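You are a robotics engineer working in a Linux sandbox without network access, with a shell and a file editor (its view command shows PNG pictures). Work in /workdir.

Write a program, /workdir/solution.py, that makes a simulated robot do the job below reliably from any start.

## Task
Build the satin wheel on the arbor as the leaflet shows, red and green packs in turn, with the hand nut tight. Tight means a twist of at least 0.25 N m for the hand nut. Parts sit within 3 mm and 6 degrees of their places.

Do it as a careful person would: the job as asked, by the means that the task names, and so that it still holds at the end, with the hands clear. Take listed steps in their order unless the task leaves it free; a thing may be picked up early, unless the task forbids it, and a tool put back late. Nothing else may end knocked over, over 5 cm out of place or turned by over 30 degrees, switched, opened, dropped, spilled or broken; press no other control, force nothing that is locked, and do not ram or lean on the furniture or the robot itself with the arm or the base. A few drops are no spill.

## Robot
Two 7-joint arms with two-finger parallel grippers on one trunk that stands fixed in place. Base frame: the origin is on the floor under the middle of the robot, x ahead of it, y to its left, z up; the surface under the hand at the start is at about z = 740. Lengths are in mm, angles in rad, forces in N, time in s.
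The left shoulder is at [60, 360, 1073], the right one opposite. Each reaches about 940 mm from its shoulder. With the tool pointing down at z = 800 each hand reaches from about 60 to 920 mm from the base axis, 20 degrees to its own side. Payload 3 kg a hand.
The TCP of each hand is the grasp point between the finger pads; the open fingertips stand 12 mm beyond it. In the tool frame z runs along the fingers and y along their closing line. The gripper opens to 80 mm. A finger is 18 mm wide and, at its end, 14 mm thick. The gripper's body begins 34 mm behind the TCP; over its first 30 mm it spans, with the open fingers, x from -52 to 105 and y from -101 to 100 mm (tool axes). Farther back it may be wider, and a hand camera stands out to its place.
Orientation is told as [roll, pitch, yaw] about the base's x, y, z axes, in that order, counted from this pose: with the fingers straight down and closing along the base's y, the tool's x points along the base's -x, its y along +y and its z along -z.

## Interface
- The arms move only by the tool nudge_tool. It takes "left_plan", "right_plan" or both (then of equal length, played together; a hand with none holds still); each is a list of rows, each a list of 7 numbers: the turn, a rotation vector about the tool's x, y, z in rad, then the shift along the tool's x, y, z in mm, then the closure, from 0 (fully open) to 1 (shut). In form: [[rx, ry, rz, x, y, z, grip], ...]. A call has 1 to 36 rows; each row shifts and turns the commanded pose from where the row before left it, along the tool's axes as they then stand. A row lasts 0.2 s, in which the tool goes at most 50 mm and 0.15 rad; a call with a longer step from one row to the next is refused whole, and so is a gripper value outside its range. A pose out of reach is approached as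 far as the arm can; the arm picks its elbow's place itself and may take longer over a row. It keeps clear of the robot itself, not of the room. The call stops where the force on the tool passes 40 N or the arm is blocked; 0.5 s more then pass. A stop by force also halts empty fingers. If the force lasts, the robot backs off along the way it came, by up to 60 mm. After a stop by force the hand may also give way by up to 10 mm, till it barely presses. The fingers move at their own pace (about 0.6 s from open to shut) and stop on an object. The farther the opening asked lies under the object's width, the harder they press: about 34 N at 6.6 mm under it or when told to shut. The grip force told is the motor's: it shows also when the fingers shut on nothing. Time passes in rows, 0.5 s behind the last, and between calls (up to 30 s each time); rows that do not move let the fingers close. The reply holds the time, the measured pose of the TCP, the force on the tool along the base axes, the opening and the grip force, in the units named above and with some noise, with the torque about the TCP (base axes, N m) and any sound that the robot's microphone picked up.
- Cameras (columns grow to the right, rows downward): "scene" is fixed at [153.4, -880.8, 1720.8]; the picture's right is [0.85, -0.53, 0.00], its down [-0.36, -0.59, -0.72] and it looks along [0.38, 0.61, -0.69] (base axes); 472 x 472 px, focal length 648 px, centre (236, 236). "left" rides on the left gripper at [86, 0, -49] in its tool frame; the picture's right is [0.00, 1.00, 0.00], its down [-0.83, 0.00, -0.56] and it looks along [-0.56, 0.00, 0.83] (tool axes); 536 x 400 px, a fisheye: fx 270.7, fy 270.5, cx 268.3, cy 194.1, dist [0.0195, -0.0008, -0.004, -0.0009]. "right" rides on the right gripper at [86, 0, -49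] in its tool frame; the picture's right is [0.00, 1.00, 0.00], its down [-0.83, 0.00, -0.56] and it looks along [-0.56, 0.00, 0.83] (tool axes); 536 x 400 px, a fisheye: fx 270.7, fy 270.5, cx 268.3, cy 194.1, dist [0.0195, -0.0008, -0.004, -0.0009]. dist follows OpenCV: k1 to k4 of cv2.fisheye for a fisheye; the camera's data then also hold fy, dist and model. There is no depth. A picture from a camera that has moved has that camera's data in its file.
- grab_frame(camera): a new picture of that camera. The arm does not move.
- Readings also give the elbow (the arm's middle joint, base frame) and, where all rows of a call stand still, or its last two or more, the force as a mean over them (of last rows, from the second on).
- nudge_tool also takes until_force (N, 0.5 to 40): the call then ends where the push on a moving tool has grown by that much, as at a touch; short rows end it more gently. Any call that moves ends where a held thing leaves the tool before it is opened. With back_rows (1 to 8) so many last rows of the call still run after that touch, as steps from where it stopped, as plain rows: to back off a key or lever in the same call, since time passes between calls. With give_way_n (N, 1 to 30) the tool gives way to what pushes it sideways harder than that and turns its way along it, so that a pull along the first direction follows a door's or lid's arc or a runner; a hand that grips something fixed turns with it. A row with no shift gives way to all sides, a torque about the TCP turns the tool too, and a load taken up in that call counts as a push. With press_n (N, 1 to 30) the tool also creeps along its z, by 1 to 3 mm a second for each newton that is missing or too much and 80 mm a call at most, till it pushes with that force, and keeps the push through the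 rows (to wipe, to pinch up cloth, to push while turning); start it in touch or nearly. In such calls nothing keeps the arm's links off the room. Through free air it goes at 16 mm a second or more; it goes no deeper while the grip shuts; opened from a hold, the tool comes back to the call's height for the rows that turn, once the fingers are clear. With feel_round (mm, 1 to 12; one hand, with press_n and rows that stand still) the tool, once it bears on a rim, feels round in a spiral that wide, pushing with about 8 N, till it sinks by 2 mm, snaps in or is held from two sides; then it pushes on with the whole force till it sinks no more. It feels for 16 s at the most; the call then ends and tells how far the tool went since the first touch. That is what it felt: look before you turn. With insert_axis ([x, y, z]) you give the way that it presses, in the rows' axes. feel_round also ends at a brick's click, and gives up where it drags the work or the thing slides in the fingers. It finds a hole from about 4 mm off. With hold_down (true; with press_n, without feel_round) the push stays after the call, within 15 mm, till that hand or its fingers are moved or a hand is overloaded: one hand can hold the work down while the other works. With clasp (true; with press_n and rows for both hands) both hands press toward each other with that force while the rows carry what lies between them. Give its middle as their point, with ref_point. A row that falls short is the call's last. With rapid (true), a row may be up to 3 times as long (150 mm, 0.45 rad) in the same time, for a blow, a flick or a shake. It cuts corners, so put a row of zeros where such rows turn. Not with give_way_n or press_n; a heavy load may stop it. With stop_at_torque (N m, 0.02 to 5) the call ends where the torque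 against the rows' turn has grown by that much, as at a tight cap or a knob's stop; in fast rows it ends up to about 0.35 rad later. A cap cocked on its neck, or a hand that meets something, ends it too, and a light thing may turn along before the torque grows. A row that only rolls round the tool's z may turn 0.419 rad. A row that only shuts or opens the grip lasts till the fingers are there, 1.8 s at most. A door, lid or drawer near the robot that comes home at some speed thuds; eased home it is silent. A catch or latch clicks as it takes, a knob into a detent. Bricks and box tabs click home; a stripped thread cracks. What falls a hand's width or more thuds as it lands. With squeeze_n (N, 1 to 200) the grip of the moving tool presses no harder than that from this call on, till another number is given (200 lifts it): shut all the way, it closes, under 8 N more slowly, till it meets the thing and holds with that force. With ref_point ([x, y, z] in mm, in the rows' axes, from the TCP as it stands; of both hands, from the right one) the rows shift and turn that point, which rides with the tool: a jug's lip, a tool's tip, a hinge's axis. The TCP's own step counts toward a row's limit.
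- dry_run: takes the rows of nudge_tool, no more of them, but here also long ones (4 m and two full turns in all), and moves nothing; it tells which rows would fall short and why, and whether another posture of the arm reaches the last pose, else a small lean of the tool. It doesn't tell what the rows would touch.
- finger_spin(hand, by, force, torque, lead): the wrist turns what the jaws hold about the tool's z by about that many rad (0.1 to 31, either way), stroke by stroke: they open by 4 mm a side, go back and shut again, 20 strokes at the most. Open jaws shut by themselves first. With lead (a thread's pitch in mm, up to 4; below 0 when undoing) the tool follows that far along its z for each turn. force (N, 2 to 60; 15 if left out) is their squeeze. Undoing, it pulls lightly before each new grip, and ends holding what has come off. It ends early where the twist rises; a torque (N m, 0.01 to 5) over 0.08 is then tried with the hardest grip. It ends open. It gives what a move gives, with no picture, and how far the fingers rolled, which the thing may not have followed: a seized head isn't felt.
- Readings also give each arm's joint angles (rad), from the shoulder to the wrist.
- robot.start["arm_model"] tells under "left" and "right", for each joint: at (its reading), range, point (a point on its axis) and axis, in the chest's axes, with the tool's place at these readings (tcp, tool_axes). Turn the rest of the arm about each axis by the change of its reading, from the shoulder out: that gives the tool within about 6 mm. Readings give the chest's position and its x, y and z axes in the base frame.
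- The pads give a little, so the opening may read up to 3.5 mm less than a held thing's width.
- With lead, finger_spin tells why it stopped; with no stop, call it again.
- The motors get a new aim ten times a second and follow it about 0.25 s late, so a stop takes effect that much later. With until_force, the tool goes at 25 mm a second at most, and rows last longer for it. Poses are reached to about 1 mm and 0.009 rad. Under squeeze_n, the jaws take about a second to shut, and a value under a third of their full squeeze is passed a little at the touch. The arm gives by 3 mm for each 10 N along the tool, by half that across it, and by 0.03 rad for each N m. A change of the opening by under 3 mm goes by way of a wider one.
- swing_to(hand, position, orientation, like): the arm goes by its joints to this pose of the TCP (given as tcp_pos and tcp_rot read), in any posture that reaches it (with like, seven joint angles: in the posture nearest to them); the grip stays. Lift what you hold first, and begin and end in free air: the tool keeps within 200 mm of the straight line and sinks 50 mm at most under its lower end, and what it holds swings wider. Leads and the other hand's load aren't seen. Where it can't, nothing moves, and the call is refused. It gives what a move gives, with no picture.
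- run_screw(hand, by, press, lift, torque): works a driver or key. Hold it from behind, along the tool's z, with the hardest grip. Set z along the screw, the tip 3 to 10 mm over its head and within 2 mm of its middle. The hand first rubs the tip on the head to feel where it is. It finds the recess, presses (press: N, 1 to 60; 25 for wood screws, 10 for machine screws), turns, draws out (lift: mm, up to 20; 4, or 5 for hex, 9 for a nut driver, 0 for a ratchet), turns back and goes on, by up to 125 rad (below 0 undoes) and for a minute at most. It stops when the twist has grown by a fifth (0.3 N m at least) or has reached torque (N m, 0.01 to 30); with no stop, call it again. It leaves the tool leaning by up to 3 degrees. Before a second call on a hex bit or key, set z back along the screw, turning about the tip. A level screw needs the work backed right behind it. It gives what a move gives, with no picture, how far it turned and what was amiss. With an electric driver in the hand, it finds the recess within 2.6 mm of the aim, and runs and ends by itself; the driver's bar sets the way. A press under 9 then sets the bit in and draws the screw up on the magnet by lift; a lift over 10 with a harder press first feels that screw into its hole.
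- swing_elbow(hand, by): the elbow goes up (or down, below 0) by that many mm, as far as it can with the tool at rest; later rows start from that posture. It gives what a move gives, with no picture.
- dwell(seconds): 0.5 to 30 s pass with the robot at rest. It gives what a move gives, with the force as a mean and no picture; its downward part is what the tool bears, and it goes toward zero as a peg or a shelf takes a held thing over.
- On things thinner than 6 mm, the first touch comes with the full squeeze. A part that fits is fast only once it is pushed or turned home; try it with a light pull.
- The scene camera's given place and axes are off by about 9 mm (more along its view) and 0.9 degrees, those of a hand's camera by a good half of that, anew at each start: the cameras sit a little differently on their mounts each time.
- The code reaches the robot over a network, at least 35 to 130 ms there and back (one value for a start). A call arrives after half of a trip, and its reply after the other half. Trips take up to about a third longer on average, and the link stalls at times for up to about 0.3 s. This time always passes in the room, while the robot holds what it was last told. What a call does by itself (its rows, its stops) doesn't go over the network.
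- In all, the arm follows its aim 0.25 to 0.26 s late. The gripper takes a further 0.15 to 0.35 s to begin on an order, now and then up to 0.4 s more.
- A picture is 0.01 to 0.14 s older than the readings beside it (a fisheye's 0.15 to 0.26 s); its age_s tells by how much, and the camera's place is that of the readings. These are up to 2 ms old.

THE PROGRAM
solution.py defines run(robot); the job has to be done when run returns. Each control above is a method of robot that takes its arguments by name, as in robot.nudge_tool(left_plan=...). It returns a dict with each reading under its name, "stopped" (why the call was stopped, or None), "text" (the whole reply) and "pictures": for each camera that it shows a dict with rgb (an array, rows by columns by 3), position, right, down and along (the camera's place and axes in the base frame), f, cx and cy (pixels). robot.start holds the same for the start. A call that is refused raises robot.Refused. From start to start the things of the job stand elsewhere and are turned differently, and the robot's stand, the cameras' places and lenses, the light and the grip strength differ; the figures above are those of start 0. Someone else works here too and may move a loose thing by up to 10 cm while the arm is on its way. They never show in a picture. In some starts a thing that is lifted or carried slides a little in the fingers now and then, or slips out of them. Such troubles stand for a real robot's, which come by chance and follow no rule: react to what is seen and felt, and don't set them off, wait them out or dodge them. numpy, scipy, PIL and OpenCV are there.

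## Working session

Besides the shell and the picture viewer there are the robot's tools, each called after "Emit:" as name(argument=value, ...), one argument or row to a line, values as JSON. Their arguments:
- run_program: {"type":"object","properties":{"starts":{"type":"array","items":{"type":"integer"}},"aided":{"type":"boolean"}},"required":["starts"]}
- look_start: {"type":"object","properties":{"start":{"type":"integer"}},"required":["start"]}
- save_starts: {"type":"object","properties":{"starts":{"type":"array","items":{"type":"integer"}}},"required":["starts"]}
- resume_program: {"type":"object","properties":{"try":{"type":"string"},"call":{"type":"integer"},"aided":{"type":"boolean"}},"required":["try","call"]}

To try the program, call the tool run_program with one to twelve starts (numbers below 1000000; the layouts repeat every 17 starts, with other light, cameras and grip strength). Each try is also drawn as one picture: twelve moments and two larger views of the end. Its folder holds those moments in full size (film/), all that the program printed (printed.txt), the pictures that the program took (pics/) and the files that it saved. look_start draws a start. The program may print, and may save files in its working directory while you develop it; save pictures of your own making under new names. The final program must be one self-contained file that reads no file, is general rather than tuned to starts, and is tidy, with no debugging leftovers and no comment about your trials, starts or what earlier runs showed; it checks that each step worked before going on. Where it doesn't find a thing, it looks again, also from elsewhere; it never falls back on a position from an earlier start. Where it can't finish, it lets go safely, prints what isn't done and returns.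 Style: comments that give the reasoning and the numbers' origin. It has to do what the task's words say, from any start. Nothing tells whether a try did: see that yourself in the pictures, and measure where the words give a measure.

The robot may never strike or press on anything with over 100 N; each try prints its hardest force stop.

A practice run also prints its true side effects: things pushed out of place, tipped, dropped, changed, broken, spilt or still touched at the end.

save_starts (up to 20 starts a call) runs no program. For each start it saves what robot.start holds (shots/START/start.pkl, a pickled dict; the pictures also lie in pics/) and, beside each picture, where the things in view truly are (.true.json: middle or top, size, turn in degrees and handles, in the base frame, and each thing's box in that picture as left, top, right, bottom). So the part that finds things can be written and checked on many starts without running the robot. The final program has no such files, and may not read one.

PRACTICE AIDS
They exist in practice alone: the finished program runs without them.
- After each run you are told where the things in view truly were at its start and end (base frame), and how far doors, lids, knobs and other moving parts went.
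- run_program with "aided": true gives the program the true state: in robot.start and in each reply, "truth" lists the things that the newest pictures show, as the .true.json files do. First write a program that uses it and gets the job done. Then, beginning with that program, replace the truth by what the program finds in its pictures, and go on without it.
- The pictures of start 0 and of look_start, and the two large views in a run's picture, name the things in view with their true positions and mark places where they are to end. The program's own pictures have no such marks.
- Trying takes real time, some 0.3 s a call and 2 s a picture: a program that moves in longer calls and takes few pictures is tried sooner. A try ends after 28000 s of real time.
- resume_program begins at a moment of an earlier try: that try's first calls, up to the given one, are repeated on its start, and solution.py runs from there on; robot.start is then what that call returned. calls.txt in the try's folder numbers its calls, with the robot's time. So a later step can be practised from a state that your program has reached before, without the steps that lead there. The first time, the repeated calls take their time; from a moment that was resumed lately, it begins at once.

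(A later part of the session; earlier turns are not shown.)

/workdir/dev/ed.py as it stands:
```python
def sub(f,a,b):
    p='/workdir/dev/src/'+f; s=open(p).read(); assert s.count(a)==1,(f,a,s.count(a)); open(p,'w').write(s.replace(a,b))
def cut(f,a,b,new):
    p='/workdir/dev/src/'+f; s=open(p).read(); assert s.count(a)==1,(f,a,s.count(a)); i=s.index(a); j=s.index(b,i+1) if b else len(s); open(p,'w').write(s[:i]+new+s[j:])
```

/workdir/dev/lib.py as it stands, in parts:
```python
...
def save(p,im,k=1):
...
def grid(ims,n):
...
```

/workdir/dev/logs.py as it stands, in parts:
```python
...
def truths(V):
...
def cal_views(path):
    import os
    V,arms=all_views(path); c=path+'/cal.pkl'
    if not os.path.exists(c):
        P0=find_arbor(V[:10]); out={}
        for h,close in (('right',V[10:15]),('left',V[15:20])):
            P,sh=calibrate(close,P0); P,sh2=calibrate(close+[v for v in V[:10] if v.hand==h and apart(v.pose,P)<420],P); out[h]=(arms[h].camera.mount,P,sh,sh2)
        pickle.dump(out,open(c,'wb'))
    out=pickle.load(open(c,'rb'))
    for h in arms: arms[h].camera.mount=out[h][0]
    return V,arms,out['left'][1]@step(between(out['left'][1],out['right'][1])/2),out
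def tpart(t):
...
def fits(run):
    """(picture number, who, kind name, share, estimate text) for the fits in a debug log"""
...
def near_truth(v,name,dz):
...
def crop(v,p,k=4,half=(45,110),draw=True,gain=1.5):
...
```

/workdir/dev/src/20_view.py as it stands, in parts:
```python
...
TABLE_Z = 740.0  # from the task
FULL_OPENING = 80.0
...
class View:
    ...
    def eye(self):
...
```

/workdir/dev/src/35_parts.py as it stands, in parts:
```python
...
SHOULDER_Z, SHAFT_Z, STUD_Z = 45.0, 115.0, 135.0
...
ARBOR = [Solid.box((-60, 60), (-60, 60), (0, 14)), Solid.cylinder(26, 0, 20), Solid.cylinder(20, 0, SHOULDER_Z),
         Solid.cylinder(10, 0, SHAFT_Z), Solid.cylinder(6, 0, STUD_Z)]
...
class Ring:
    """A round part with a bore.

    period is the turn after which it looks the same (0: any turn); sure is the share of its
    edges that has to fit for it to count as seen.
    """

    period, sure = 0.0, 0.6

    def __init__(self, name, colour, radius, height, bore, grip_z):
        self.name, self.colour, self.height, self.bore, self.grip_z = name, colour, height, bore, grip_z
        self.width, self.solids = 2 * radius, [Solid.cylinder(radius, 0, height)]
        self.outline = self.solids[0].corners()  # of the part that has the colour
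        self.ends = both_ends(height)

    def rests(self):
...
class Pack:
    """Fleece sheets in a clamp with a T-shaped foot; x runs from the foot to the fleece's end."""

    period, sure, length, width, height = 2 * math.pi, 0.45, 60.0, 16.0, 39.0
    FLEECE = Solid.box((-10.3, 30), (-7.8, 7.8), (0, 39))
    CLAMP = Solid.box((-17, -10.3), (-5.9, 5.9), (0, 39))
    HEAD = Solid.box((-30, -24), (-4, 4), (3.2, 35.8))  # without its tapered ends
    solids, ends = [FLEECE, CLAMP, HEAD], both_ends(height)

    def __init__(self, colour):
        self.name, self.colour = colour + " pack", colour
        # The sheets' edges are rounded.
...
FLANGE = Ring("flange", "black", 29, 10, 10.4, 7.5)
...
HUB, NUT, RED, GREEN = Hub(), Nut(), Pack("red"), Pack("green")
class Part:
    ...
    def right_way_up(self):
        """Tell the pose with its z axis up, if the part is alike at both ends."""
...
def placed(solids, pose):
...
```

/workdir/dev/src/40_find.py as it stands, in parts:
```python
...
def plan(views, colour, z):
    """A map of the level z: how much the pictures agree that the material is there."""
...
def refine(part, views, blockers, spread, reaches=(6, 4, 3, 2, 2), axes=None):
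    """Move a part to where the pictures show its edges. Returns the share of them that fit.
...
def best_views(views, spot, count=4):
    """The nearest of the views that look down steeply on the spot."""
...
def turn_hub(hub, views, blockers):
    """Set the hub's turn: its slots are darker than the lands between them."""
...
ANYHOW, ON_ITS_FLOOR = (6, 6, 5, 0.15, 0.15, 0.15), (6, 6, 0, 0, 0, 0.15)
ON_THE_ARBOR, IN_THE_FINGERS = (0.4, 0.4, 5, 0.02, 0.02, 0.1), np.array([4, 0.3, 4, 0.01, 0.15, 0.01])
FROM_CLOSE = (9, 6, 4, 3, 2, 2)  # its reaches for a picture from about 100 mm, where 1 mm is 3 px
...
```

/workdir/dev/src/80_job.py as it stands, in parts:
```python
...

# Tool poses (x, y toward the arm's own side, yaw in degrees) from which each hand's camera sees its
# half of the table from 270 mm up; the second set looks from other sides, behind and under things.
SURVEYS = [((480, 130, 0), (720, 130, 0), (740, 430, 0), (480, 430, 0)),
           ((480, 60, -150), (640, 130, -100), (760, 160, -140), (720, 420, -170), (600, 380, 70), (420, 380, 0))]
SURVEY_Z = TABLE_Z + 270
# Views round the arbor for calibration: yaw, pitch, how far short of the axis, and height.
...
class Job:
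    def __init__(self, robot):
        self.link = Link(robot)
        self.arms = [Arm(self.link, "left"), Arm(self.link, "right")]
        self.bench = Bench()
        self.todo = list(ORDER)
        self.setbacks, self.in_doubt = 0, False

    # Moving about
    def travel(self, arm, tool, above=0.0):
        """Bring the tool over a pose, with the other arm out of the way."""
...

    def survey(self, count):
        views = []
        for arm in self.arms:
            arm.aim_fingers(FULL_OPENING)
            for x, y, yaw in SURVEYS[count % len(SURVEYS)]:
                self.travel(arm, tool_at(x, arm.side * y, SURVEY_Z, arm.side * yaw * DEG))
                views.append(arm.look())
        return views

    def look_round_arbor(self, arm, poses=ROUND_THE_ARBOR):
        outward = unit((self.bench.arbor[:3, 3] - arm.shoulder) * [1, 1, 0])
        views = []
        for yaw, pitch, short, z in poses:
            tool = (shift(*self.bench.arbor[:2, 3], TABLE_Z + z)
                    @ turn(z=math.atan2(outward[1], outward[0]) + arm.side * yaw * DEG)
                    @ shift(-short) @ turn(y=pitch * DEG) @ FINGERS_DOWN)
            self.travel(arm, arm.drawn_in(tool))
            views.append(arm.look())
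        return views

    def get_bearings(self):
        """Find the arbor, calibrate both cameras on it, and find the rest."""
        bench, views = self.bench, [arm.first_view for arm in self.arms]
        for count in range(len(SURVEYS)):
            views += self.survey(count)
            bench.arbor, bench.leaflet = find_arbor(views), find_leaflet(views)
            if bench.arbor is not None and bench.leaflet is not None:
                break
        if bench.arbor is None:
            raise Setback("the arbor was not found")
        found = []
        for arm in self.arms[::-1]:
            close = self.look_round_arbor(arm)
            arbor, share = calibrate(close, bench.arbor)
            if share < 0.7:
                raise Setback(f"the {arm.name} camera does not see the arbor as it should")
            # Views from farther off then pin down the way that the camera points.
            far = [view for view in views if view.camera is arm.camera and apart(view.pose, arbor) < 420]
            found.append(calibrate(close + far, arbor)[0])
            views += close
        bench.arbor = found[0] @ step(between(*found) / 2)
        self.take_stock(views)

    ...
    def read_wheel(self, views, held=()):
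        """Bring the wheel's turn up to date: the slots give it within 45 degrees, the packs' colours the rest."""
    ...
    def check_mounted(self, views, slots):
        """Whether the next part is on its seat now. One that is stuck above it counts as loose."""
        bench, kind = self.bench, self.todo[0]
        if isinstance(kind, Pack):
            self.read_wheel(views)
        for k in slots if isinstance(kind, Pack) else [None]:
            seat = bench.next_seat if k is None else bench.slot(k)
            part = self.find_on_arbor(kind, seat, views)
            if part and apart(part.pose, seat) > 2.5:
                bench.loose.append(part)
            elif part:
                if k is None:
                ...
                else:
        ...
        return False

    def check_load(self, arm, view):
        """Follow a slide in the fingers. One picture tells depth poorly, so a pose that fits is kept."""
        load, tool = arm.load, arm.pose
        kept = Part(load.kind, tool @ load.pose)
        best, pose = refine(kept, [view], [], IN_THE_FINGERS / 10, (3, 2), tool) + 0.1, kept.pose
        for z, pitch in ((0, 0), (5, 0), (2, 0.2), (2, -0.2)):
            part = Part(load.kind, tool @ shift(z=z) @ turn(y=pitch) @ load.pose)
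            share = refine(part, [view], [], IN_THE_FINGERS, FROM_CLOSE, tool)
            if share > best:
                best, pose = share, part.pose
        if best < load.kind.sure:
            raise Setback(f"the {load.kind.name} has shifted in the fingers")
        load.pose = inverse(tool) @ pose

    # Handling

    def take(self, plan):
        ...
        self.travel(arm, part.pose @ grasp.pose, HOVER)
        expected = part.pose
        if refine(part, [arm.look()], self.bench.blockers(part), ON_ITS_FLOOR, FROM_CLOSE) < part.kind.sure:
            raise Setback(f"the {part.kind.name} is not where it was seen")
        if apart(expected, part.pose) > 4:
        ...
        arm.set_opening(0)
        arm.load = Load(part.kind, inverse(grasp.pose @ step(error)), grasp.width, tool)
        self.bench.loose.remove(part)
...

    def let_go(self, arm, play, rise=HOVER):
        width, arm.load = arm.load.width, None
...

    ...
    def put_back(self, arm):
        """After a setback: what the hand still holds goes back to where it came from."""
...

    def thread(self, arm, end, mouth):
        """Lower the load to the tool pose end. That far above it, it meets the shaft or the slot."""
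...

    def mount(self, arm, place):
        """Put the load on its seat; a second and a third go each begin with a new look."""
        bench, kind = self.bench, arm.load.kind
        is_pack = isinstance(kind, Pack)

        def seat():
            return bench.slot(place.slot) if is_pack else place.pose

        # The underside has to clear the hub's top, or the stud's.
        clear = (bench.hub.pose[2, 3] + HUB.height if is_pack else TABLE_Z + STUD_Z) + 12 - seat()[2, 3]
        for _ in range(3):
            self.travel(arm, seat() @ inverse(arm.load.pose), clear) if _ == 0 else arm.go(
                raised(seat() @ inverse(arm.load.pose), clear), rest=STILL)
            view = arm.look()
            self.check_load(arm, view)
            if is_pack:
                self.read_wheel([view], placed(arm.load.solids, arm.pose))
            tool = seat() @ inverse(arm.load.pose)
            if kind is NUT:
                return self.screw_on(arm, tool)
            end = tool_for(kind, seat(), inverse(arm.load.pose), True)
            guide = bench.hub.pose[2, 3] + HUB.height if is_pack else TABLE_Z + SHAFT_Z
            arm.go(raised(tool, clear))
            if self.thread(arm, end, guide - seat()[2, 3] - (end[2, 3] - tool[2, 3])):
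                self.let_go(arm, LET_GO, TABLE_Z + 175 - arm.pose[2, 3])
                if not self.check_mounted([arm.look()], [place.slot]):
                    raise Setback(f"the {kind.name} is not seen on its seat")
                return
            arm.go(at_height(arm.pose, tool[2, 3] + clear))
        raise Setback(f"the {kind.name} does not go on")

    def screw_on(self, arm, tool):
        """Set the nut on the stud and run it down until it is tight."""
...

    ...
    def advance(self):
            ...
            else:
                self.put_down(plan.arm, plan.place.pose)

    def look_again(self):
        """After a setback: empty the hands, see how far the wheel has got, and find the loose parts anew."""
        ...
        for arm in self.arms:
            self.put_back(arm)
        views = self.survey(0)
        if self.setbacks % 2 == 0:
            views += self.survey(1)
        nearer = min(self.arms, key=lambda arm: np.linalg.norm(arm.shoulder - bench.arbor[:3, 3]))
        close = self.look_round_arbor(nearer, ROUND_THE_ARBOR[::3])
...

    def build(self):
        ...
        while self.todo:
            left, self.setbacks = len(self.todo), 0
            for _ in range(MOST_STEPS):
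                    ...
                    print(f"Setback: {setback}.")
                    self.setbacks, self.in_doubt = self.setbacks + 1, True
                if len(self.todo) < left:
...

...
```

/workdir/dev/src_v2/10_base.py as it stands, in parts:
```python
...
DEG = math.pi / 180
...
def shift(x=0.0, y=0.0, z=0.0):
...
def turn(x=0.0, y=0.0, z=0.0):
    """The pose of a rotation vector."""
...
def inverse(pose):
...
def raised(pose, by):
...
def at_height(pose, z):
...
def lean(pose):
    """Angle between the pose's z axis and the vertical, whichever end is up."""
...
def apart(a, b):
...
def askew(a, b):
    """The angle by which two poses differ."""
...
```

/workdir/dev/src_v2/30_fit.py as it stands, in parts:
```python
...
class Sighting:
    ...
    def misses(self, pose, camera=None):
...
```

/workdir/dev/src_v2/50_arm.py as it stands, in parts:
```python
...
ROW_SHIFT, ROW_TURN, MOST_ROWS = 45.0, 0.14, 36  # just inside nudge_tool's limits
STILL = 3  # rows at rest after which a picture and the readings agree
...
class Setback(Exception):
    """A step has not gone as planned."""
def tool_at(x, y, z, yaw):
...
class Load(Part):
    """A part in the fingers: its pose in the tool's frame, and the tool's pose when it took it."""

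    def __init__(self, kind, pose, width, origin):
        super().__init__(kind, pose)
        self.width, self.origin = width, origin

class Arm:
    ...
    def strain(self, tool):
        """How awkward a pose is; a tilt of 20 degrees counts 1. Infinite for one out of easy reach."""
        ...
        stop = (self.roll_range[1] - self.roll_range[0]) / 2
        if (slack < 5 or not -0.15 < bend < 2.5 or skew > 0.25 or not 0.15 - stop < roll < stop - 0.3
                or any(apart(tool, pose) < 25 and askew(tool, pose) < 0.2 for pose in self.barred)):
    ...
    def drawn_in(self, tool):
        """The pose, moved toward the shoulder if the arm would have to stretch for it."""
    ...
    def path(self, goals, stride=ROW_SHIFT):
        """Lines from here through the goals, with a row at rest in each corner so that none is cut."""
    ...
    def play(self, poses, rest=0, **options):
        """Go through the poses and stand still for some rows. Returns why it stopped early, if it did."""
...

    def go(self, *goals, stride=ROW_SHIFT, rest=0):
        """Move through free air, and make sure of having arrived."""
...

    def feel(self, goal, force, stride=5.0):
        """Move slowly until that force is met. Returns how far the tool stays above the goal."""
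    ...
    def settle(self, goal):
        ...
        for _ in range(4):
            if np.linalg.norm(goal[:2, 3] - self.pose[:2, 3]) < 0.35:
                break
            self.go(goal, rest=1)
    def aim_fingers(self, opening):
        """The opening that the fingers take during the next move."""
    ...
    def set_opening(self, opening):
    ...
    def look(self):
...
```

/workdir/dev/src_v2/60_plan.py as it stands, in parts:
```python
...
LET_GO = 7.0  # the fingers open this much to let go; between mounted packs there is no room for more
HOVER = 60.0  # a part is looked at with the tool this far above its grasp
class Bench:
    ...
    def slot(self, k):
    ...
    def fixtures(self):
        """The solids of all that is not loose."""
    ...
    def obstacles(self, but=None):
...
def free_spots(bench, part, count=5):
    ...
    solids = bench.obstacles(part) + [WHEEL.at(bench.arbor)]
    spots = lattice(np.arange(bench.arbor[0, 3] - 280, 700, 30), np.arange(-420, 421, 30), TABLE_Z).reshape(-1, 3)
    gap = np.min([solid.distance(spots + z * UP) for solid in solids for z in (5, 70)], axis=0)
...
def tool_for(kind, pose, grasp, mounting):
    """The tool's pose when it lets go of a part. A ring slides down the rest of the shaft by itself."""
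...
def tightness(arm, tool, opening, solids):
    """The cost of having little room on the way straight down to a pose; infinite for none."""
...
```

```bash
cd /workdir; python3 - <<'E'
exec(open('/workdir/dev/ed.py').read())
sub('35_parts.py','2 * math.pi, 0.45, 60.0','2 * math.pi, 0.6, 60.0')
sub('50_arm.py','not 0.15 - stop < roll < stop - 0.3','abs(roll) > stop - 0.35')
cut('50_arm.py','    def go(self','    def feel(','''    def misses(self, goal, mm, rad):
        return apart(self.pose, goal) > mm or askew(self.pose, goal) > rad

    def go(self, *goals, stride=ROW_SHIFT, rest=0):
        """Move through free air, and make sure of having arrived."""
        stopped = self.play(self.path(goals, stride), rest)
        # Rows follow the commanded axes, which are up to 0.009 rad off: a long move ends some mm off.
        if not stopped and self.misses(goals[-1], 2, 0.012):
            stopped = self.play(self.path(goals[-1:], stride), rest)
        if stopped or self.misses(goals[-1], 4, 0.04):
            raise Setback(f"the {self.name} arm did not arrive: {stopped or 'out of reach'}")

''')
sub('50_arm.py','''            if np.linalg.norm(goal[:2, 3] - self.pose[:2, 3]) < 0.35:
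''','''            if not self.misses(at_height(goal, self.pose[2, 3]), 0.35, 0.01):
''')
sub('50_arm.py','''    """A part in the fingers: its pose in the tool's frame, and the tool's pose when it took it."""''','''    """A part in the fingers: its pose in the tool's frame, and where it lay."""''')
sub('60_plan.py','np.arange(bench.arbor[0, 3] - 280, 700, 30)','np.arange(450, 700, 30)')
cut('80_job.py','# Tool poses (x, y toward','SURVEY_Z =','''# Tool poses (x, y toward the arm's own side, yaw in degrees), 270 mm over the table. They are chosen
# so that each spot within reach is seen steeply from at least two sides.
SURVEY = ((520, 100, 0), (720, 40, -60), (800, 220, 30), (760, 340, 60), (760, 340, -60), (720, 460, -90),
          (480, 400, 0))
''')
cut('80_job.py','    def survey(','    def look_round','''    def survey(self):
        """Pictures of the whole table, each time from somewhat other places."""
        views, other = [], self.surveys % 3
        self.surveys += 1
        for arm in self.arms:
            arm.aim_fingers(FULL_OPENING)
            for x, y, yaw in SURVEY:
                self.travel(arm, tool_at(x - 30 * other, arm.side * y, SURVEY_Z, arm.side * (yaw - 20 * other) * DEG))
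                views.append(arm.look())
        return views

''')
sub('80_job.py','''        for count in range(len(SURVEYS)):
            views += self.survey(count)
''','''        for _ in range(3):
            views += self.survey()
''')
sub('80_job.py','''        self.setbacks, self.in_doubt = 0, False
''','''        self.surveys, self.in_doubt = 0, False
''')
sub('80_job.py','''        views = self.survey(0)
        if self.setbacks % 2 == 0:
            views += self.survey(1)
''','''        views = self.survey()
''')
sub('80_job.py','left, self.setbacks = len(self.todo), 0','left = len(self.todo)')
sub('80_job.py','self.setbacks, self.in_doubt = self.setbacks + 1, True','self.in_doubt = True')
cut('80_job.py','    def check_load(','    # Handling','''    def check_load(self, arm, view):
        """Follow a slide in the fingers. False if the load is not seen there any more."""
        load, tool, blockers = arm.load, arm.pose, self.bench.fixtures()
        # One picture tells depth poorly, so a pose that still fits is kept.
        kept = Part(load.kind, tool @ load.pose)
        best, pose = refine(kept, [view], blockers, IN_THE_FINGERS / 10, (3, 2), tool) + 0.15, kept.pose
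        for z, pitch in itertools.product((0, 5, 10), (0, 0.15, -0.15, 0.3, -0.3)):
            if best < 0.9:
                part = Part(load.kind, tool @ shift(z=z) @ turn(y=pitch) @ load.pose)
                share = refine(part, [view], blockers, IN_THE_FINGERS, FROM_CLOSE, tool)
                best, pose = (share, part.pose) if share > best else (best, pose)
        if best > load.kind.sure:
            load.pose = inverse(tool) @ pose
        return best > load.kind.sure

''')
sub('80_job.py','''        expected = part.pose
        if refine(part, [arm.look()], self.bench.blockers(part), ON_ITS_FLOOR, FROM_CLOSE) < part.kind.sure:
''','''        expected, spread = part.pose, ON_ITS_FLOOR if lean(part.pose) < DEG / 10 else ANYHOW
        if refine(part, [arm.look()], self.bench.blockers(part), spread, FROM_CLOSE) < part.kind.sure:
''')
sub('80_job.py','grasp.width, tool)','grasp.width, part.pose)')
cut('80_job.py','    def let_go(','    def thread(','''    def let_go(self, arm, rise=HOVER):
        width, arm.load = arm.load.width, None
        arm.set_opening(width + LET_GO)
        arm.go(arm.drawn_in(raised(arm.pose, rise)), rest=STILL)

    def has_room(self, arm, tool, solids=()):
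        """Whether the arm can let go of its load at that pose."""
        solids = self.bench.obstacles() + list(solids)
        return arm.strain(tool) + tightness(arm, tool, arm.load.width + LET_GO, solids) < math.inf

    def put_down(self, arm, pose):
        """Stand the load on the table. False if it may not have come to rest in that pose."""
        kind, tool = arm.load.kind, pose @ inverse(arm.load.held)
        self.travel(arm, tool, HOVER / 2)
        sure = self.check_load(arm, arm.look())
        # If the load has slid too far for the hand to follow, it is let down askew and sought anew.
        if sure and self.has_room(arm, raised(pose @ inverse(arm.load.pose), 1)):
            tool = pose @ inverse(arm.load.pose)
            arm.go(raised(tool, HOVER / 2))
        arm.feel(raised(tool, -0.5), 6)
        sure = sure and apart(arm.pose @ arm.load.pose, pose) < 3 and askew(arm.pose @ arm.load.pose, pose) < 0.1
        self.let_go(arm)
        self.bench.loose.append(Part(kind, pose).right_way_up())
        return sure

    def free_hand(self, arm):
        """After a setback: what the hand still holds goes back to where it came from."""
        if arm.load:
            self.put_down(arm, arm.load.origin)
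        elif arm.pose[2, 3] < SURVEY_Z - 100:
            arm.set_opening(max(arm.opening, FULL_OPENING * (1 - arm.closure)))
            arm.go(arm.drawn_in(raised(arm.pose, HOVER)))

''')
sub('50_arm.py','self.width, self.origin = width, origin','self.width, self.origin, self.held = width, origin, pose  # held: the pose before any slide')
cut('80_job.py','    def mount(','    def screw_on(','''    def mount(self, arm, place):
        """Put the load on its seat; a second and a third go each begin with a new look."""
        bench, kind = self.bench, arm.load.kind
        is_pack = isinstance(kind, Pack)
        seat = bench.slot(place.slot) if is_pack else place.pose
        # Heights over the seat: where a slot or the shaft begins to guide, and where the camera
        # sees a pack's foot past the stud, or a ring clears the stud.
        mouth = HUB.height if is_pack else TABLE_Z + SHAFT_Z - seat[2, 3]
        clear = mouth + 32
        self.travel(arm, seat @ inverse(arm.load.pose), clear)
        for _ in range(3):
            view = arm.look()
            if not self.check_load(arm, view):
                raise Setback(f"the {kind.name} has shifted in the fingers")
            if is_pack:
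                self.read_wheel([view], placed(arm.load.solids, arm.pose))
                seat = bench.slot(place.slot)
            tool, end = seat @ inverse(arm.load.pose), tool_for(kind, seat, inverse(arm.load.pose), True)
            if not self.has_room(arm, end, place.solids):
                raise Setback(f"the {kind.name} has slid too far to be put on")
            if kind is NUT:
                return self.screw_on(arm, tool)
            arm.go(raised(tool, clear))
            if self.thread(arm, end, tool[2, 3] + mouth - end[2, 3]):
                self.let_go(arm, TABLE_Z + 175 - arm.pose[2, 3])
                if not self.check_mounted([arm.look()], [place.slot]):
                    raise Setback(f"the {kind.name} is not seen on its seat")
                return
            arm.go(at_height(arm.pose, tool[2, 3] + clear), stride=10, rest=STILL)
        raise Setback(f"the {kind.name} does not go on")

''')
sub('80_job.py','''            else:
                self.put_down(plan.arm, plan.place.pose)
''','''            elif not self.put_down(plan.arm, plan.place.pose):
                raise Setback(f"the {plan.part.kind.name} may not stand as it should")
''')
s=open('dev/src/80_job.py').read().replace('self.put_back(arm)','self.free_hand(arm)'); open('dev/src/80_job.py','w').write(s)
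E
cat > dev/t26.py <<'E'
exec(open('dev/logs.py').read())
for run in('010_start5','010_start10'):
    V,arms,P,out=cal_views('runs/'+run); B={v.n:v for v in V}; A=placed(ARBOR,P)
    F=[f for f in fits(run) if f[1]=='find_on_arbor']; print(F[:8])
    def best(kind,seat,views,fix):
        o=[]
        for z in range(0,45,8):
            p=Part(kind,raised(seat,z))
            if kind is HUB: turn_hub(p,views,fix)
            r=refine(p,views,fix,ON_THE_ARBOR); o.append('%.2f@%.0f'%(r,p.pose[2,3]))
        return ' '.join(o)
    print('no flange',best(FLANGE,raised(P,45),V[15:16],A),'|',best(FLANGE,raised(P,45),V[15:20:3],A))
    v=B[F[0][0]]; print('flange',best(FLANGE,raised(P,45),[v],A)); A1=A+Part(FLANGE,raised(P,45)).solids
    print('no hub',best(HUB,raised(P,55),[v],A1))
    v=B[[f for f in F if f[2]=='hub'][0][0]]; print('hub',best(HUB,raised(P,55),[v],A1)); A2=A1+Part(HUB,raised(P,55)).solids
    print('no flange2',best(FLANGE,raised(P,95),[v],A2))
    for f in [f for f in F if f[2]=='red'][:2]:
        v=B[f[0]]; t=near_truth(v,'red',100); p=tpart(t); print('red',best(RED,at_height(p.pose,795),[v],A2),'| next',best(RED,P@turn(z=45*DEG)@inverse(P)@at_height(p.pose,795),[v],A2)[:30],'| fl2',best(FLANGE,raised(P,95),[v],A2)[:30])
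E
python3 dev/t26.py
```

```text
[(80, 'find_on_arbor', 'flange'), (116, 'find_on_arbor', 'flange'), (133, 'find_on_arbor', 'hub'), (152, 'find_on_arbor', 'red'), (169, 'find_on_arbor', 'red'), (189, 'find_on_arbor', 'red'), (212, 'find_on_arbor', 'red'), (233, 'find_on_arbor', 'green')]
no flange 0.17@790 0.20@791 0.23@791 0.05@806 0.02@808 0.01@827 | 0.15@791 0.16@791 0.16@791 0.05@801 0.02@809 0.02@831
flange 0.92@784 0.92@784 0.91@784 0.14@804 0.07@812 0.02@821
no hub 0.39@793 0.37@801 0.29@812 0.32@817 0.28@826 0.31@837
hub 0.94@796 0.50@801 0.46@810 0.43@817 0.42@828 0.42@836
no flange2 0.02@831 0.04@845 0.04@851 0.03@860 0.05@868 0.03@873
red 0.98@794 0.98@794 0.98@794 0.39@802 0.15@822 0.10@834 | next 0.00@793 0.00@802 0.00@810 0.0 | fl2 0.07@829 0.13@851 0.11@852 0.1
red 1.00@793 1.00@793 1.00@793 0.23@808 0.00@822 0.10@834 | next 0.00@794 0.00@802 0.00@810 0.0 | fl2 0.15@830 0.13@840 0.10@847 0.0
[(82, 'find_on_arbor', 'flange'), (118, 'find_on_arbor', 'flange'), (140, 'find_on_arbor', 'hub'), (159, 'find_on_arbor', 'red'), (179, 'find_on_arbor', 'red'), (271, 'find_on_arbor', 'red'), (291, 'find_on_arbor', 'red'), (418, 'find_on_arbor', 'red')]
no flange 0.13@791 0.21@795 0.21@796 0.20@796 0.05@808 0.00@827 | 0.12@791 0.11@794 0.15@795 0.16@796 0.04@807 0.01@825
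flange 0.69@785 0.70@785 0.39@796 0.41@797 0.10@806 0.03@822
no hub 0.50@792 0.39@800 0.34@810 0.43@819 0.41@828 0.40@837
hub 0.97@795 0.46@802 0.51@810 0.47@820 0.43@828 0.42@836
no flange2 0.00@825 0.04@844 0.02@849 0.09@868 0.09@868 0.07@869
red 0.98@793 0.98@793 0.98@793 0.33@806 0.18@826 0.00@834 | next 0.00@796 0.00@801 0.00@810 0.0 | fl2 0.08@829 0.09@834 0.01@850 0.0
red 1.00@793 1.00@794 1.00@794 0.35@806 0.11@827 0.06@836 | next 0.00@795 0.00@801 0.00@811 0.0 | fl2 0.16@837 0.17@840 0.19@842 0.0
```

```bash
cd /workdir; python3 - <<'E'
exec(open('/workdir/dev/ed.py').read())
sub('35_parts.py','period, sure = 0.0, 0.6','period, sure = 0.0, 0.5')
sub('80_job.py','if part and apart(part.pose, seat) > 2.5:','if part and part.pose[2, 3] > seat[2, 3] + 2.5:')
E
dev/build.sh dev/harness.py
```

```text
(no output)
```

Emit:
run_program(
  starts=[1,5,10,12],
  aided=true,
)

```text
start 1: the program ran to its end; ended at 1049 s after 673 calls; force stops 0; side effects: none; picture: runs/011_start1/film.png
truly, at the start (base frame, mm): wheel flange middle [737.0, -119.0, 745.0], turned 109.0 degrees; wheel flange middle [611.0, 100.0, 745.0], turned 11.0 degrees; slotted hub middle [806.0, 157.0, 760.0], turned 69.0 degrees; red fleece pack middle [759.0, 416.0, 768.0], turned -43.0 degrees; red fleece pack middle [611.0, 190.0, 760.0], turned -116.0 degrees; red fleece pack middle [892.0, 330.0, 760.0], turned -7.0 degrees; red fleece pack middle [673.0, 12.0, 760.0], turned 73.0 degrees; green fleece pack middle [640.0, -180.0, 760.0], turned -172.0 degrees; green fleece pack middle [845.0, -311.0, 760.0], turned 32.0 degrees; green fleece pack middle [654.0, -434.0, 760.0], turned 50.0 degrees; green fleece pack middle [875.0, -190.0, 760.0],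 turned 40.0 degrees; brass collar middle [725.0, 141.0, 746.0], turned 7.0 degrees; hand nut middle [610.0, -48.0, 753.0], turned 31.0 degrees; pack rack middle [735.0, -280.0, 748.0], turned -90.0 degrees
truly, at the end (base frame, mm): wheel flange middle [737.0, -119.0, 745.0], turned 109.0 degrees; wheel flange middle [770.0, 30.0, 790.0], turned -79.0 degrees; slotted hub middle [770.0, 30.0, 815.0], turned 2.0 degrees; red fleece pack middle [759.0, 416.0, 768.0], turned -43.0 degrees; red fleece pack middle [722.0, 29.0, 814.0], turned -179.0 degrees; red fleece pack middle [892.0, 330.0, 760.0], turned -7.0 degrees; red fleece pack middle [451.0, 1.0, 760.0], turned -30.0 degrees; green fleece pack middle [640.0, -180.0, 760.0], turned -172.0 degrees; green fleece pack middle [845.0, -311.0, 760.0], turned 32.0 degrees; green fleece pack middle [654.0, -434.0, 760.0], turned 50.0 degrees; green fleece pack middle [875.0, -190.0, 760.0], turned 40.0 degrees; brass collar middle [450.0, -121.0, 746.0], turned 12.0 degrees; hand nut middle [610.0, -48.0, 753.0], turned 31.0 degrees; pack rack middle [719.0, 330.0, 748.0], turned -88.0 degrees
Setback: the red pack has slid too far to be put on.
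Setback: no pack can be reached to turn the wheel by.
Setback: no pack can be reached to turn the wheel by.
Setback: no pack can be reached to turn the wheel by.
Setback: no pack can be reached to turn the wheel by.
Setback: no pack can be reached to turn the wheel by.
Setback: no pack can be reached to turn the wheel by.
Setback: no pack can be reached to turn the wheel by.
Stopped, as the red pack could not be mounted. Not mounted: red pack, red pack, red pack, green pack, green pack, green pack, green pack, flange, brass collar, hand nut.

start 5: the program ran to its end; ended at 1962 s after 1241 calls; force stops 0; side effects: none; picture: runs/011_start5/film.png
truly, at the start (base frame, mm): wheel flange middle [491.0, 142.0, 745.0], turned -97.0 degrees; wheel flange middle [488.0, -50.0, 745.0], turned -5.0 degrees; slotted hub middle [783.0, 121.0, 760.0], turned 127.0 degrees; red fleece pack middle [592.0, 494.0, 760.0], turned -90.0 degrees; red fleece pack middle [811.0, 412.0, 760.0], turned 54.0 degrees; red fleece pack middle [746.0, 220.0, 760.0], turned -31.0 degrees; red fleece pack middle [467.0, 172.0, 760.0], turned 24.0 degrees; green fleece pack middle [804.0, -241.0, 760.0], turned 78.0 degrees; green fleece pack middle [705.0, -100.0, 760.0], turned -16.0 degrees; green fleece pack middle [494.0, -253.0, 760.0], turned -71.0 degrees; green fleece pack middle [796.0, -328.0, 760.0], turned 49.0 degrees; brass collar middle [665.0, 183.0, 746.0], turned 50.0 degrees; hand nut middle [543.0, -154.0, 753.0], turned -107.0 degrees; pack rack middle [635.0, 340.0, 748.0], turned -90.0 degrees; pack rack middle [635.0, -280.0, 748.0], turned -90.0 degrees
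truly, at the end (base frame, mm): wheel flange middle [670.0, 30.0, 790.0], turned -100.0 degrees; wheel flange middle [670.0, 30.0, 840.0], turned -2.0 degrees; slotted hub middle [670.0, 30.0, 815.0], turned 44.0 degrees; red fleece pack middle [718.0, 29.0, 814.0], turned -1.0 degrees; red fleece pack middle [622.0, 31.0, 814.0], turned 179.0 degrees; red fleece pack middle [669.0, -18.0, 814.0], turned -91.0 degrees; red fleece pack middle [671.0, 78.0, 814.0], turned 89.0 degrees; green fleece pack middle [704.0, 63.0, 814.0], turned 44.0 degrees; green fleece pack middle [635.0, -3.0, 814.0], turned -136.0 degrees; green fleece pack middle [703.0, -4.0, 814.0], turned -46.0 degrees; green fleece pack middle [637.0, 64.0, 814.0], turned 134.0 degrees; brass collar middle [670.0, 30.0, 851.0], turned 47.0 degrees; hand nut middle [570.0, -241.0, 753.0], turned 128.0 degrees; pack rack middle [635.0, 340.0, 748.0], turned -90.0 degrees; pack rack middle [635.0, -280.0, 748.0], turned -90.0 degrees
Setback: the red pack has slid too far to be put on.
Setback: the red pack has slid too far to be put on.
Setback: the red pack has slid too far to be put on.
Setback: the green pack is not held as it should be.
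Setback: the green pack has slid too far to be put on.
Setback: the green pack has slid too far to be put on.
Setback: the green pack may not stand as it should.
Setback: the hand nut is not held as it should be.
Setback: no hand nut is seen.
Setback: no hand nut is seen.
Setback: no hand nut is seen.
Setback: no hand nut is seen.
Setback: no hand nut is seen.
Setback: no hand nut is seen.
Stopped, as the hand nut could not be mounted. Not mounted: hand nut.

start 10: the program ran to its end; ended at 1870 s after 1109 calls; force stops 0; side effects: none; picture: runs/011_start10/film.png
truly, at the start (base frame, mm): wheel flange middle [524.0, 217.0, 745.0], turned -20.0 degrees; wheel flange middle [626.0, -89.0, 745.0], turned -107.0 degrees; slotted hub middle [484.0, -11.0, 760.0], turned 163.0 degrees; red fleece pack middle [823.0, 156.0, 760.0], turned -1.0 degrees; red fleece pack middle [717.0, 317.0, 760.0], turned -108.0 degrees; red fleece pack middle [571.0, 452.0, 760.0], turned 174.0 degrees; red fleece pack middle [722.0, 222.0, 760.0], turned -82.0 degrees; green fleece pack middle [566.0, -428.0, 760.0], turned -93.0 degrees; green fleece pack middle [432.0, -86.0, 760.0], turned -29.0 degrees; green fleece pack middle [637.0, -304.0, 768.0], turned 137.0 degrees; green fleece pack middle [732.0, -432.0, 760.0], turned 143.0 degrees; brass collar middle [733.0, -96.0, 746.0], turned 83.0 degrees; hand nut middle [811.0, -341.0, 753.0], turned -30.0 degrees; pack rack middle [635.0, 340.0, 748.0], turned -90.0 degrees; pack rack middle [649.0, -244.0, 748.0], turned -64.0 degrees
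truly, at the end (base frame, mm): wheel flange middle [670.0, 30.0, 790.0], turned -20.0 degrees; wheel flange middle [670.0, 30.0, 840.0], turned -113.0 degrees; slotted hub middle [670.0, 30.0, 815.0], turned -179.0 degrees; red fleece pack middle [622.0, 29.0, 814.0], turned -179.0 degrees; red fleece pack middle [718.0, 31.0, 814.0], turned 1.0 degrees; red fleece pack middle [669.0, 77.0, 814.0], turned 91.0 degrees; red fleece pack middle [671.0, -18.0, 814.0], turned -89.0 degrees; green fleece pack middle [704.0, -4.0, 814.0], turned -44.0 degrees; green fleece pack middle [637.0, -5.0, 814.0], turned -134.0 degrees; green fleece pack middle [636.0, 63.0, 814.0], turned 136.0 degrees; green fleece pack middle [703.0, 64.0, 814.0], turned 46.0 degrees; brass collar middle [670.0, 30.0, 851.0], turned 90.0 degrees; hand nut middle [670.0, 30.0, 870.0], turned -88.0 degrees; pack rack middle [635.0, 340.0, 748.0], turned -90.0 degrees
Setback: the red pack has slid too far to be put on.
Setback: the red pack has slid too far to be put on.
Setback: the green pack has slid too far to be put on.
Setback: the hand nut is not tight.
Setback: no hand nut is seen.
Setback: no hand nut is seen.
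Setback: no hand nut is seen.
Setback: no hand nut is seen.
Setback: no hand nut is seen.
Setback: no hand nut is seen.
Stopped, as the hand nut could not be mounted. Not mounted: hand nut.

start 12: the program ran to its end; ended at 997 s after 641 calls; force stops 0; side effects: none; picture: runs/011_start12/film.png
truly, at the start (base frame, mm): wheel flange middle [792.0, -55.0, 745.0], turned 131.0 degrees; wheel flange middle [508.0, -189.0, 745.0], turned -163.0 degrees; slotted hub middle [427.0, 62.0, 760.0], turned -109.0 degrees; red fleece pack middle [483.0, 259.0, 748.0], turned -82.0 degrees; red fleece pack middle [842.0, 311.0, 760.0], turned 15.0 degrees; red fleece pack middle [554.0, 509.0, 760.0], turned 110.0 degrees; red fleece pack middle [703.0, 347.0, 760.0], turned 129.0 degrees; green fleece pack middle [481.0, -100.0, 760.0], turned 81.0 degrees; green fleece pack middle [720.0, -103.0, 760.0], turned -93.0 degrees; green fleece pack middle [532.0, -360.0, 760.0], turned -69.0 degrees; green fleece pack middle [592.0, -217.0, 767.0], turned -179.0 degrees; brass collar middle [778.0, -284.0, 746.0], turned 137.0 degrees; hand nut middle [634.0, -75.0, 753.0], turned 173.0 degrees; pack rack middle [553.0, 275.0, 748.0], turned -74.0 degrees; pack rack middle [641.0, -288.0, 748.0], turned -87.0 degrees
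truly, at the end (base frame, mm): wheel flange middle [792.0, -55.0, 745.0], turned 131.0 degrees; wheel flange middle [670.0, 30.0, 790.0], turned -162.0 degrees; slotted hub middle [670.0, 30.0, 815.0], turned -90.0 degrees; red fleece pack middle [483.0, 259.0, 748.0], turned -82.0 degrees; red fleece pack middle [717.0, 30.0, 814.0], turned 0.0 degrees; red fleece pack middle [670.0, -17.0, 814.0], turned -90.0 degrees; red fleece pack middle [670.0, 78.0, 814.0], turned 90.0 degrees; green fleece pack middle [481.0, -100.0, 760.0], turned 81.0 degrees; green fleece pack middle [720.0, -103.0, 760.0], turned -93.0 degrees; green fleece pack middle [532.0, -360.0, 760.0], turned -69.0 degrees; green fleece pack middle [592.0, -217.0, 767.0], turned -179.0 degrees; brass collar middle [778.0, -284.0, 746.0], turned 137.0 degrees; hand nut middle [450.0, 30.0, 753.0], turned 180.0 degrees; pack rack middle [553.0, 275.0, 748.0], turned -74.0 degrees; pack rack middle [641.0, -288.0, 748.0], turned -87.0 degrees
Setback: there is no way to take the red pack.
Setback: there is no way to take the red pack.
Setback: there is no way to take the red pack.
Setback: there is no way to take the red pack.
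Setback: there is no way to take the red pack.
Setback: there is no way to take the red pack.
Setback: there is no way to take the red pack.
Stopped, as the red pack could not be mounted. Not mounted: red pack, green pack, green pack, green pack, green pack, flange, brass collar, hand nut.
```

```bash
cd /workdir; grep -B5 "slid too far" runs/011_start10/debug.txt | cut -c1-170 | head -14; echo; grep -B9 "nut is not tight" runs/011_start10/debug.txt | sed 's/"[a-z]* joints allow[^"]*"//' | cut -c1-330; echo;  grep -B3 -A2 "nut is not held" runs/011_start5/debug.txt | sed 's/"[a-z]* joints allow[^"]*"//' | cut -c1-250; grep -B4 "green pack is not held" runs/011_start5/debug.txt | sed 's/"[a-z]* joints allow[^"]*"//'| cut -c1-200
```

```text
150 nudge l 234.4 16 [669.3, -25.1, 902.6] [0.0, 0.0, -1.559] F [0.2, 0.8, -0.8] w 15.5  ["left joints allow a turn about the tool's z of: [2.443, -3.491]"]
151 nudge l 235.8 4 [670.9, -23.7, 899.8] [0.0, 0.0, -1.559] F [0.4, -0.1, 0.4] w 15.5  ["left joints allow a turn about the tool's z of: [2.443, -3.491]"]
152 look left
   fit check_load red pack 1.0 moved [ 0.3  0.   0.3 -0.   0.  -0. ] [670.8 -18.  886.2] yaw -89.3 lean 0.1 ERR [-0.2  1.   0.2] dyaw -0.3 tilt 0
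   fit read_wheel hub 0.99 moved [-0.2  0.5 -0.  -0.  -0.   0.1] [669.8  30.4 815. ] yaw 0.6 lean 0.0 ERR [-0.2  0.4 -0. ] dyaw -0.4 tilt 0
SETBACK the red pack has slid too far to be put on ['run', 'run', 'build', 'advance', 'mount']
--
260 nudge l 400.4 23 [725.3, 33.9, 900.3] [0.0, 0.003, 0.014] F [-1.4, 0.5, 0.0] w 15.7  ["left joints allow a turn about the tool's z of: [3.84, -2.094]"]
261 nudge l 401.8 4 [722.9, 29.8, 899.9] [0.0, 0.003, 0.014] F [1.0, -0.1, -0.5] w 15.7  ["left joints allow a turn about the tool's z of: [4.014, -2.094]"]
262 look left
   fit check_load red pack 1.0 moved [ 0.3 -0.   0.2  0.  -0.1  0.1] [717.9  29.7 886.8] yaw 0.9 lean 0.0 ERR [-0.1 -0.3 -0.2] dyaw -0.1 tilt 0
   fit read_wheel hub 0.98 moved [-0.   0.1 -0.   0.  -0.   0.5] [670.   30.4 815. ] yaw 0.8 lean 0.0 ERR [ 0.   0.4 -0. ] dyaw -0.2 tilt 0
SETBACK the red pack has slid too far to be put on ['run', 'run', 'build', 'advance', 'mount']
--

651 nudge r 1181.5 5 [670.1, 28.5, 933.7] [-0.004, 0.003, 1.563] F [-0.1, 1.0, 0.0] w 62.8  []
652 nudge r 1182.9 4 [669.6, 30.9, 935.5] [-0.004, 0.003, 1.563] F [-0.3, -0.1, -0.7] w 62.8  []
653 look right
   fit find_on_arbor hand nut 0.39 moved [-0.2 -0.4 -0.3 -1.3  0.3 -5.5] [669.8  29.8 869.7] yaw -5.2 lean 1.3 ERR [-0.2 -0.2 -0.3] dyaw 22.8 tilt 0
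   fit find_on_arbor hand nut 0.31 moved [-0.2 -0.4 -7.6 -0.3  0.3 -2.6] [669.8  29.6 870.4] yaw -2.3 lean 0.4 ERR [-0.2 -0.4  0.4] dyaw 25.7 tilt 0
   fit find_on_arbor hand nut 0.09 moved [-0.1 -0.1 -1.5  0.5  0.3 -4.2] [669.9  29.7 884.5] yaw -3.9 lean 0.6 ERR [-0.1 -0.3 14.5] dyaw 24.1 tilt 0
   fit find_on_arbor hand nut 0.01 moved [-0.1  0.  -2.6  0.2 -0.1 -5.5] [669.9  29.9 891.4] yaw -5.2 lean 0.2 ERR [-0.1 -0.1 21.4] dyaw 22.8 tilt 0
   fit find_on_arbor hand nut 0.03 moved [-0.   0.1  1.4 -0.  -0.1 -2.6] [669.9  30.  903.4] yaw -2.4 lean 0.1 ERR [-0.1 -0.  33.4] dyaw 25.6 tilt 0
   fit find_on_arbor hand nut 0.06 moved [ 0.1 -0.1 -0.1 -0.3  0.2 -1.7] [670.1  29.8 909.9] yaw -1.5 lean 0.3 ERR [ 0.1 -0.2 39.9] dyaw 26.5 tilt 0
SETBACK the hand nut is not tight ['run', 'build', 'advance', 'mount', 'screw_on']

853 nudge r 1374.9 1 [543.8, -152.7, 762.2] [-0.002, -0.002, 0.232] F [-0.4, -1.6, -0.3] w 41.2  []
854 nudge r 1376.1 3 [543.0, -153.9, 791.3] [-0.002, -0.002, 0.232] F [-0.2, -0.2, -0.6] w 41.2  []
856 nudge r 1378.1 15 [553.2, -140.5, 932.9] [0.004, -0.002, 0.265] F [1.9, 1.2, -1.1] w 0.1  [, 'stopped in row 7 (right hand): the held thing left the tool; the commanded pose is now the measured one']
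SETBACK the hand nut is not held as it should be ['travel', 'route', 'go', 'play', 'check_grip']
858 nudge r 1382.3 17 [458.3, -522.1, 1050.8] [-0.003, 0.003, 0.003] F [-0.7, 0.0, -0.4] w 0.1  []
859 nudge r 1383.7 4 [460.4, -519.9, 1049.6] [0.003, -0.002, -0.005] F [-1.0, -0.4, -0.6] w 0.1  []
   fit take green pack 1.0 moved [-0.3 -0.2 -0.   0.  -0.   0.5] [ 803.4 -242.2  759.5] yaw 77.6 lean 0.0 ERR [-0.6 -1.2 -0.5] dyaw -0.4 tilt 0
474 nudge r 772.2 13 [805.1, -236.4, 773.5] [0.003, -0.004, 1.351] F [-0.2, -0.5, 0.3] w 32.5 {'until_force': 10} []
475 nudge r 773.4 1 [805.0, -236.3, 773.6] [0.003, -0.004, 1.351] F [-0.7, -0.4, 0.3] w 15.6  []
476 nudge r 774.8 4 [804.4, -236.9, 804.3] [0.002, -0.005, 1.36] F [0.9, 0.2, 0.5] w 0.0  []
SETBACK the green pack is not held as it should be ['_tk', 'take', 'go', 'play', 'check_grip']
```

```bash
cd /workdir; sed -i 's/for h,close in ((.right.,V\[10:15\]),(.left.,V\[15:20\])):/for h,close in (("right",V[m:m+5]),("left",V[m+5:m+10])):/; s/P0=find_arbor(V\[:10\]); out={}/m=10 if path.split("\/")[-1][:3]<"011" else 16; P0=find_arbor(V[:m]); out={}/; s/for v in V\[:10\] if v.hand==h/for v in V[:m] if v.hand==h/' dev/logs.py; cat > dev/t27.py <<'E'
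exec(open('dev/logs.py').read())
V,arms,P,out=cal_views('runs/011_start5'); W=[v for v in V if v.n>860]
T=[t for t in truths(W) if 'nut' in t['name']]; print(T); p=tpart(T[0])
B=best_views(W,p.middle,4); print([v.eye.round() for v in B])
ims=[crop(v,p,k=5,half=(40,40),draw=False,gain=1.6) for v in B]
F=[f for f in fits('011_start10') if f[2]=='hand']; print(F[:3]); V,arms,P,out=cal_views('runs/011_start10'); N={v.n:v for v in V}
for n,who,_ in F[:3]:
    v=N[n]; t=[t for t in v.truth if 'nut' in t['name']][0]; ims.append(crop(v,tpart(t),k=2,half=(100,100),draw=False,gain=1.6))
save('viz/a.png',grid(ims,4))
E
python3 dev/t27.py
```

```text
[{'name': 'hand nut', 'centre': [570.0, -241.0, 753.0], 'size': [48.0, 42.0, 26.0], 'yaw': 128.0, 'tilt': 180, 'foot_top_z': [740.0, 766.0]}]
[array([ 405., -127., 1059.]), array([ 389., -153., 1059.]), array([ 431.,  -95., 1058.]), array([ 389., -154., 1059.])]
[(638, 'take', 'hand'), (645, 'check_load', 'hand'), (653, 'find_on_arbor', 'hand')]
```

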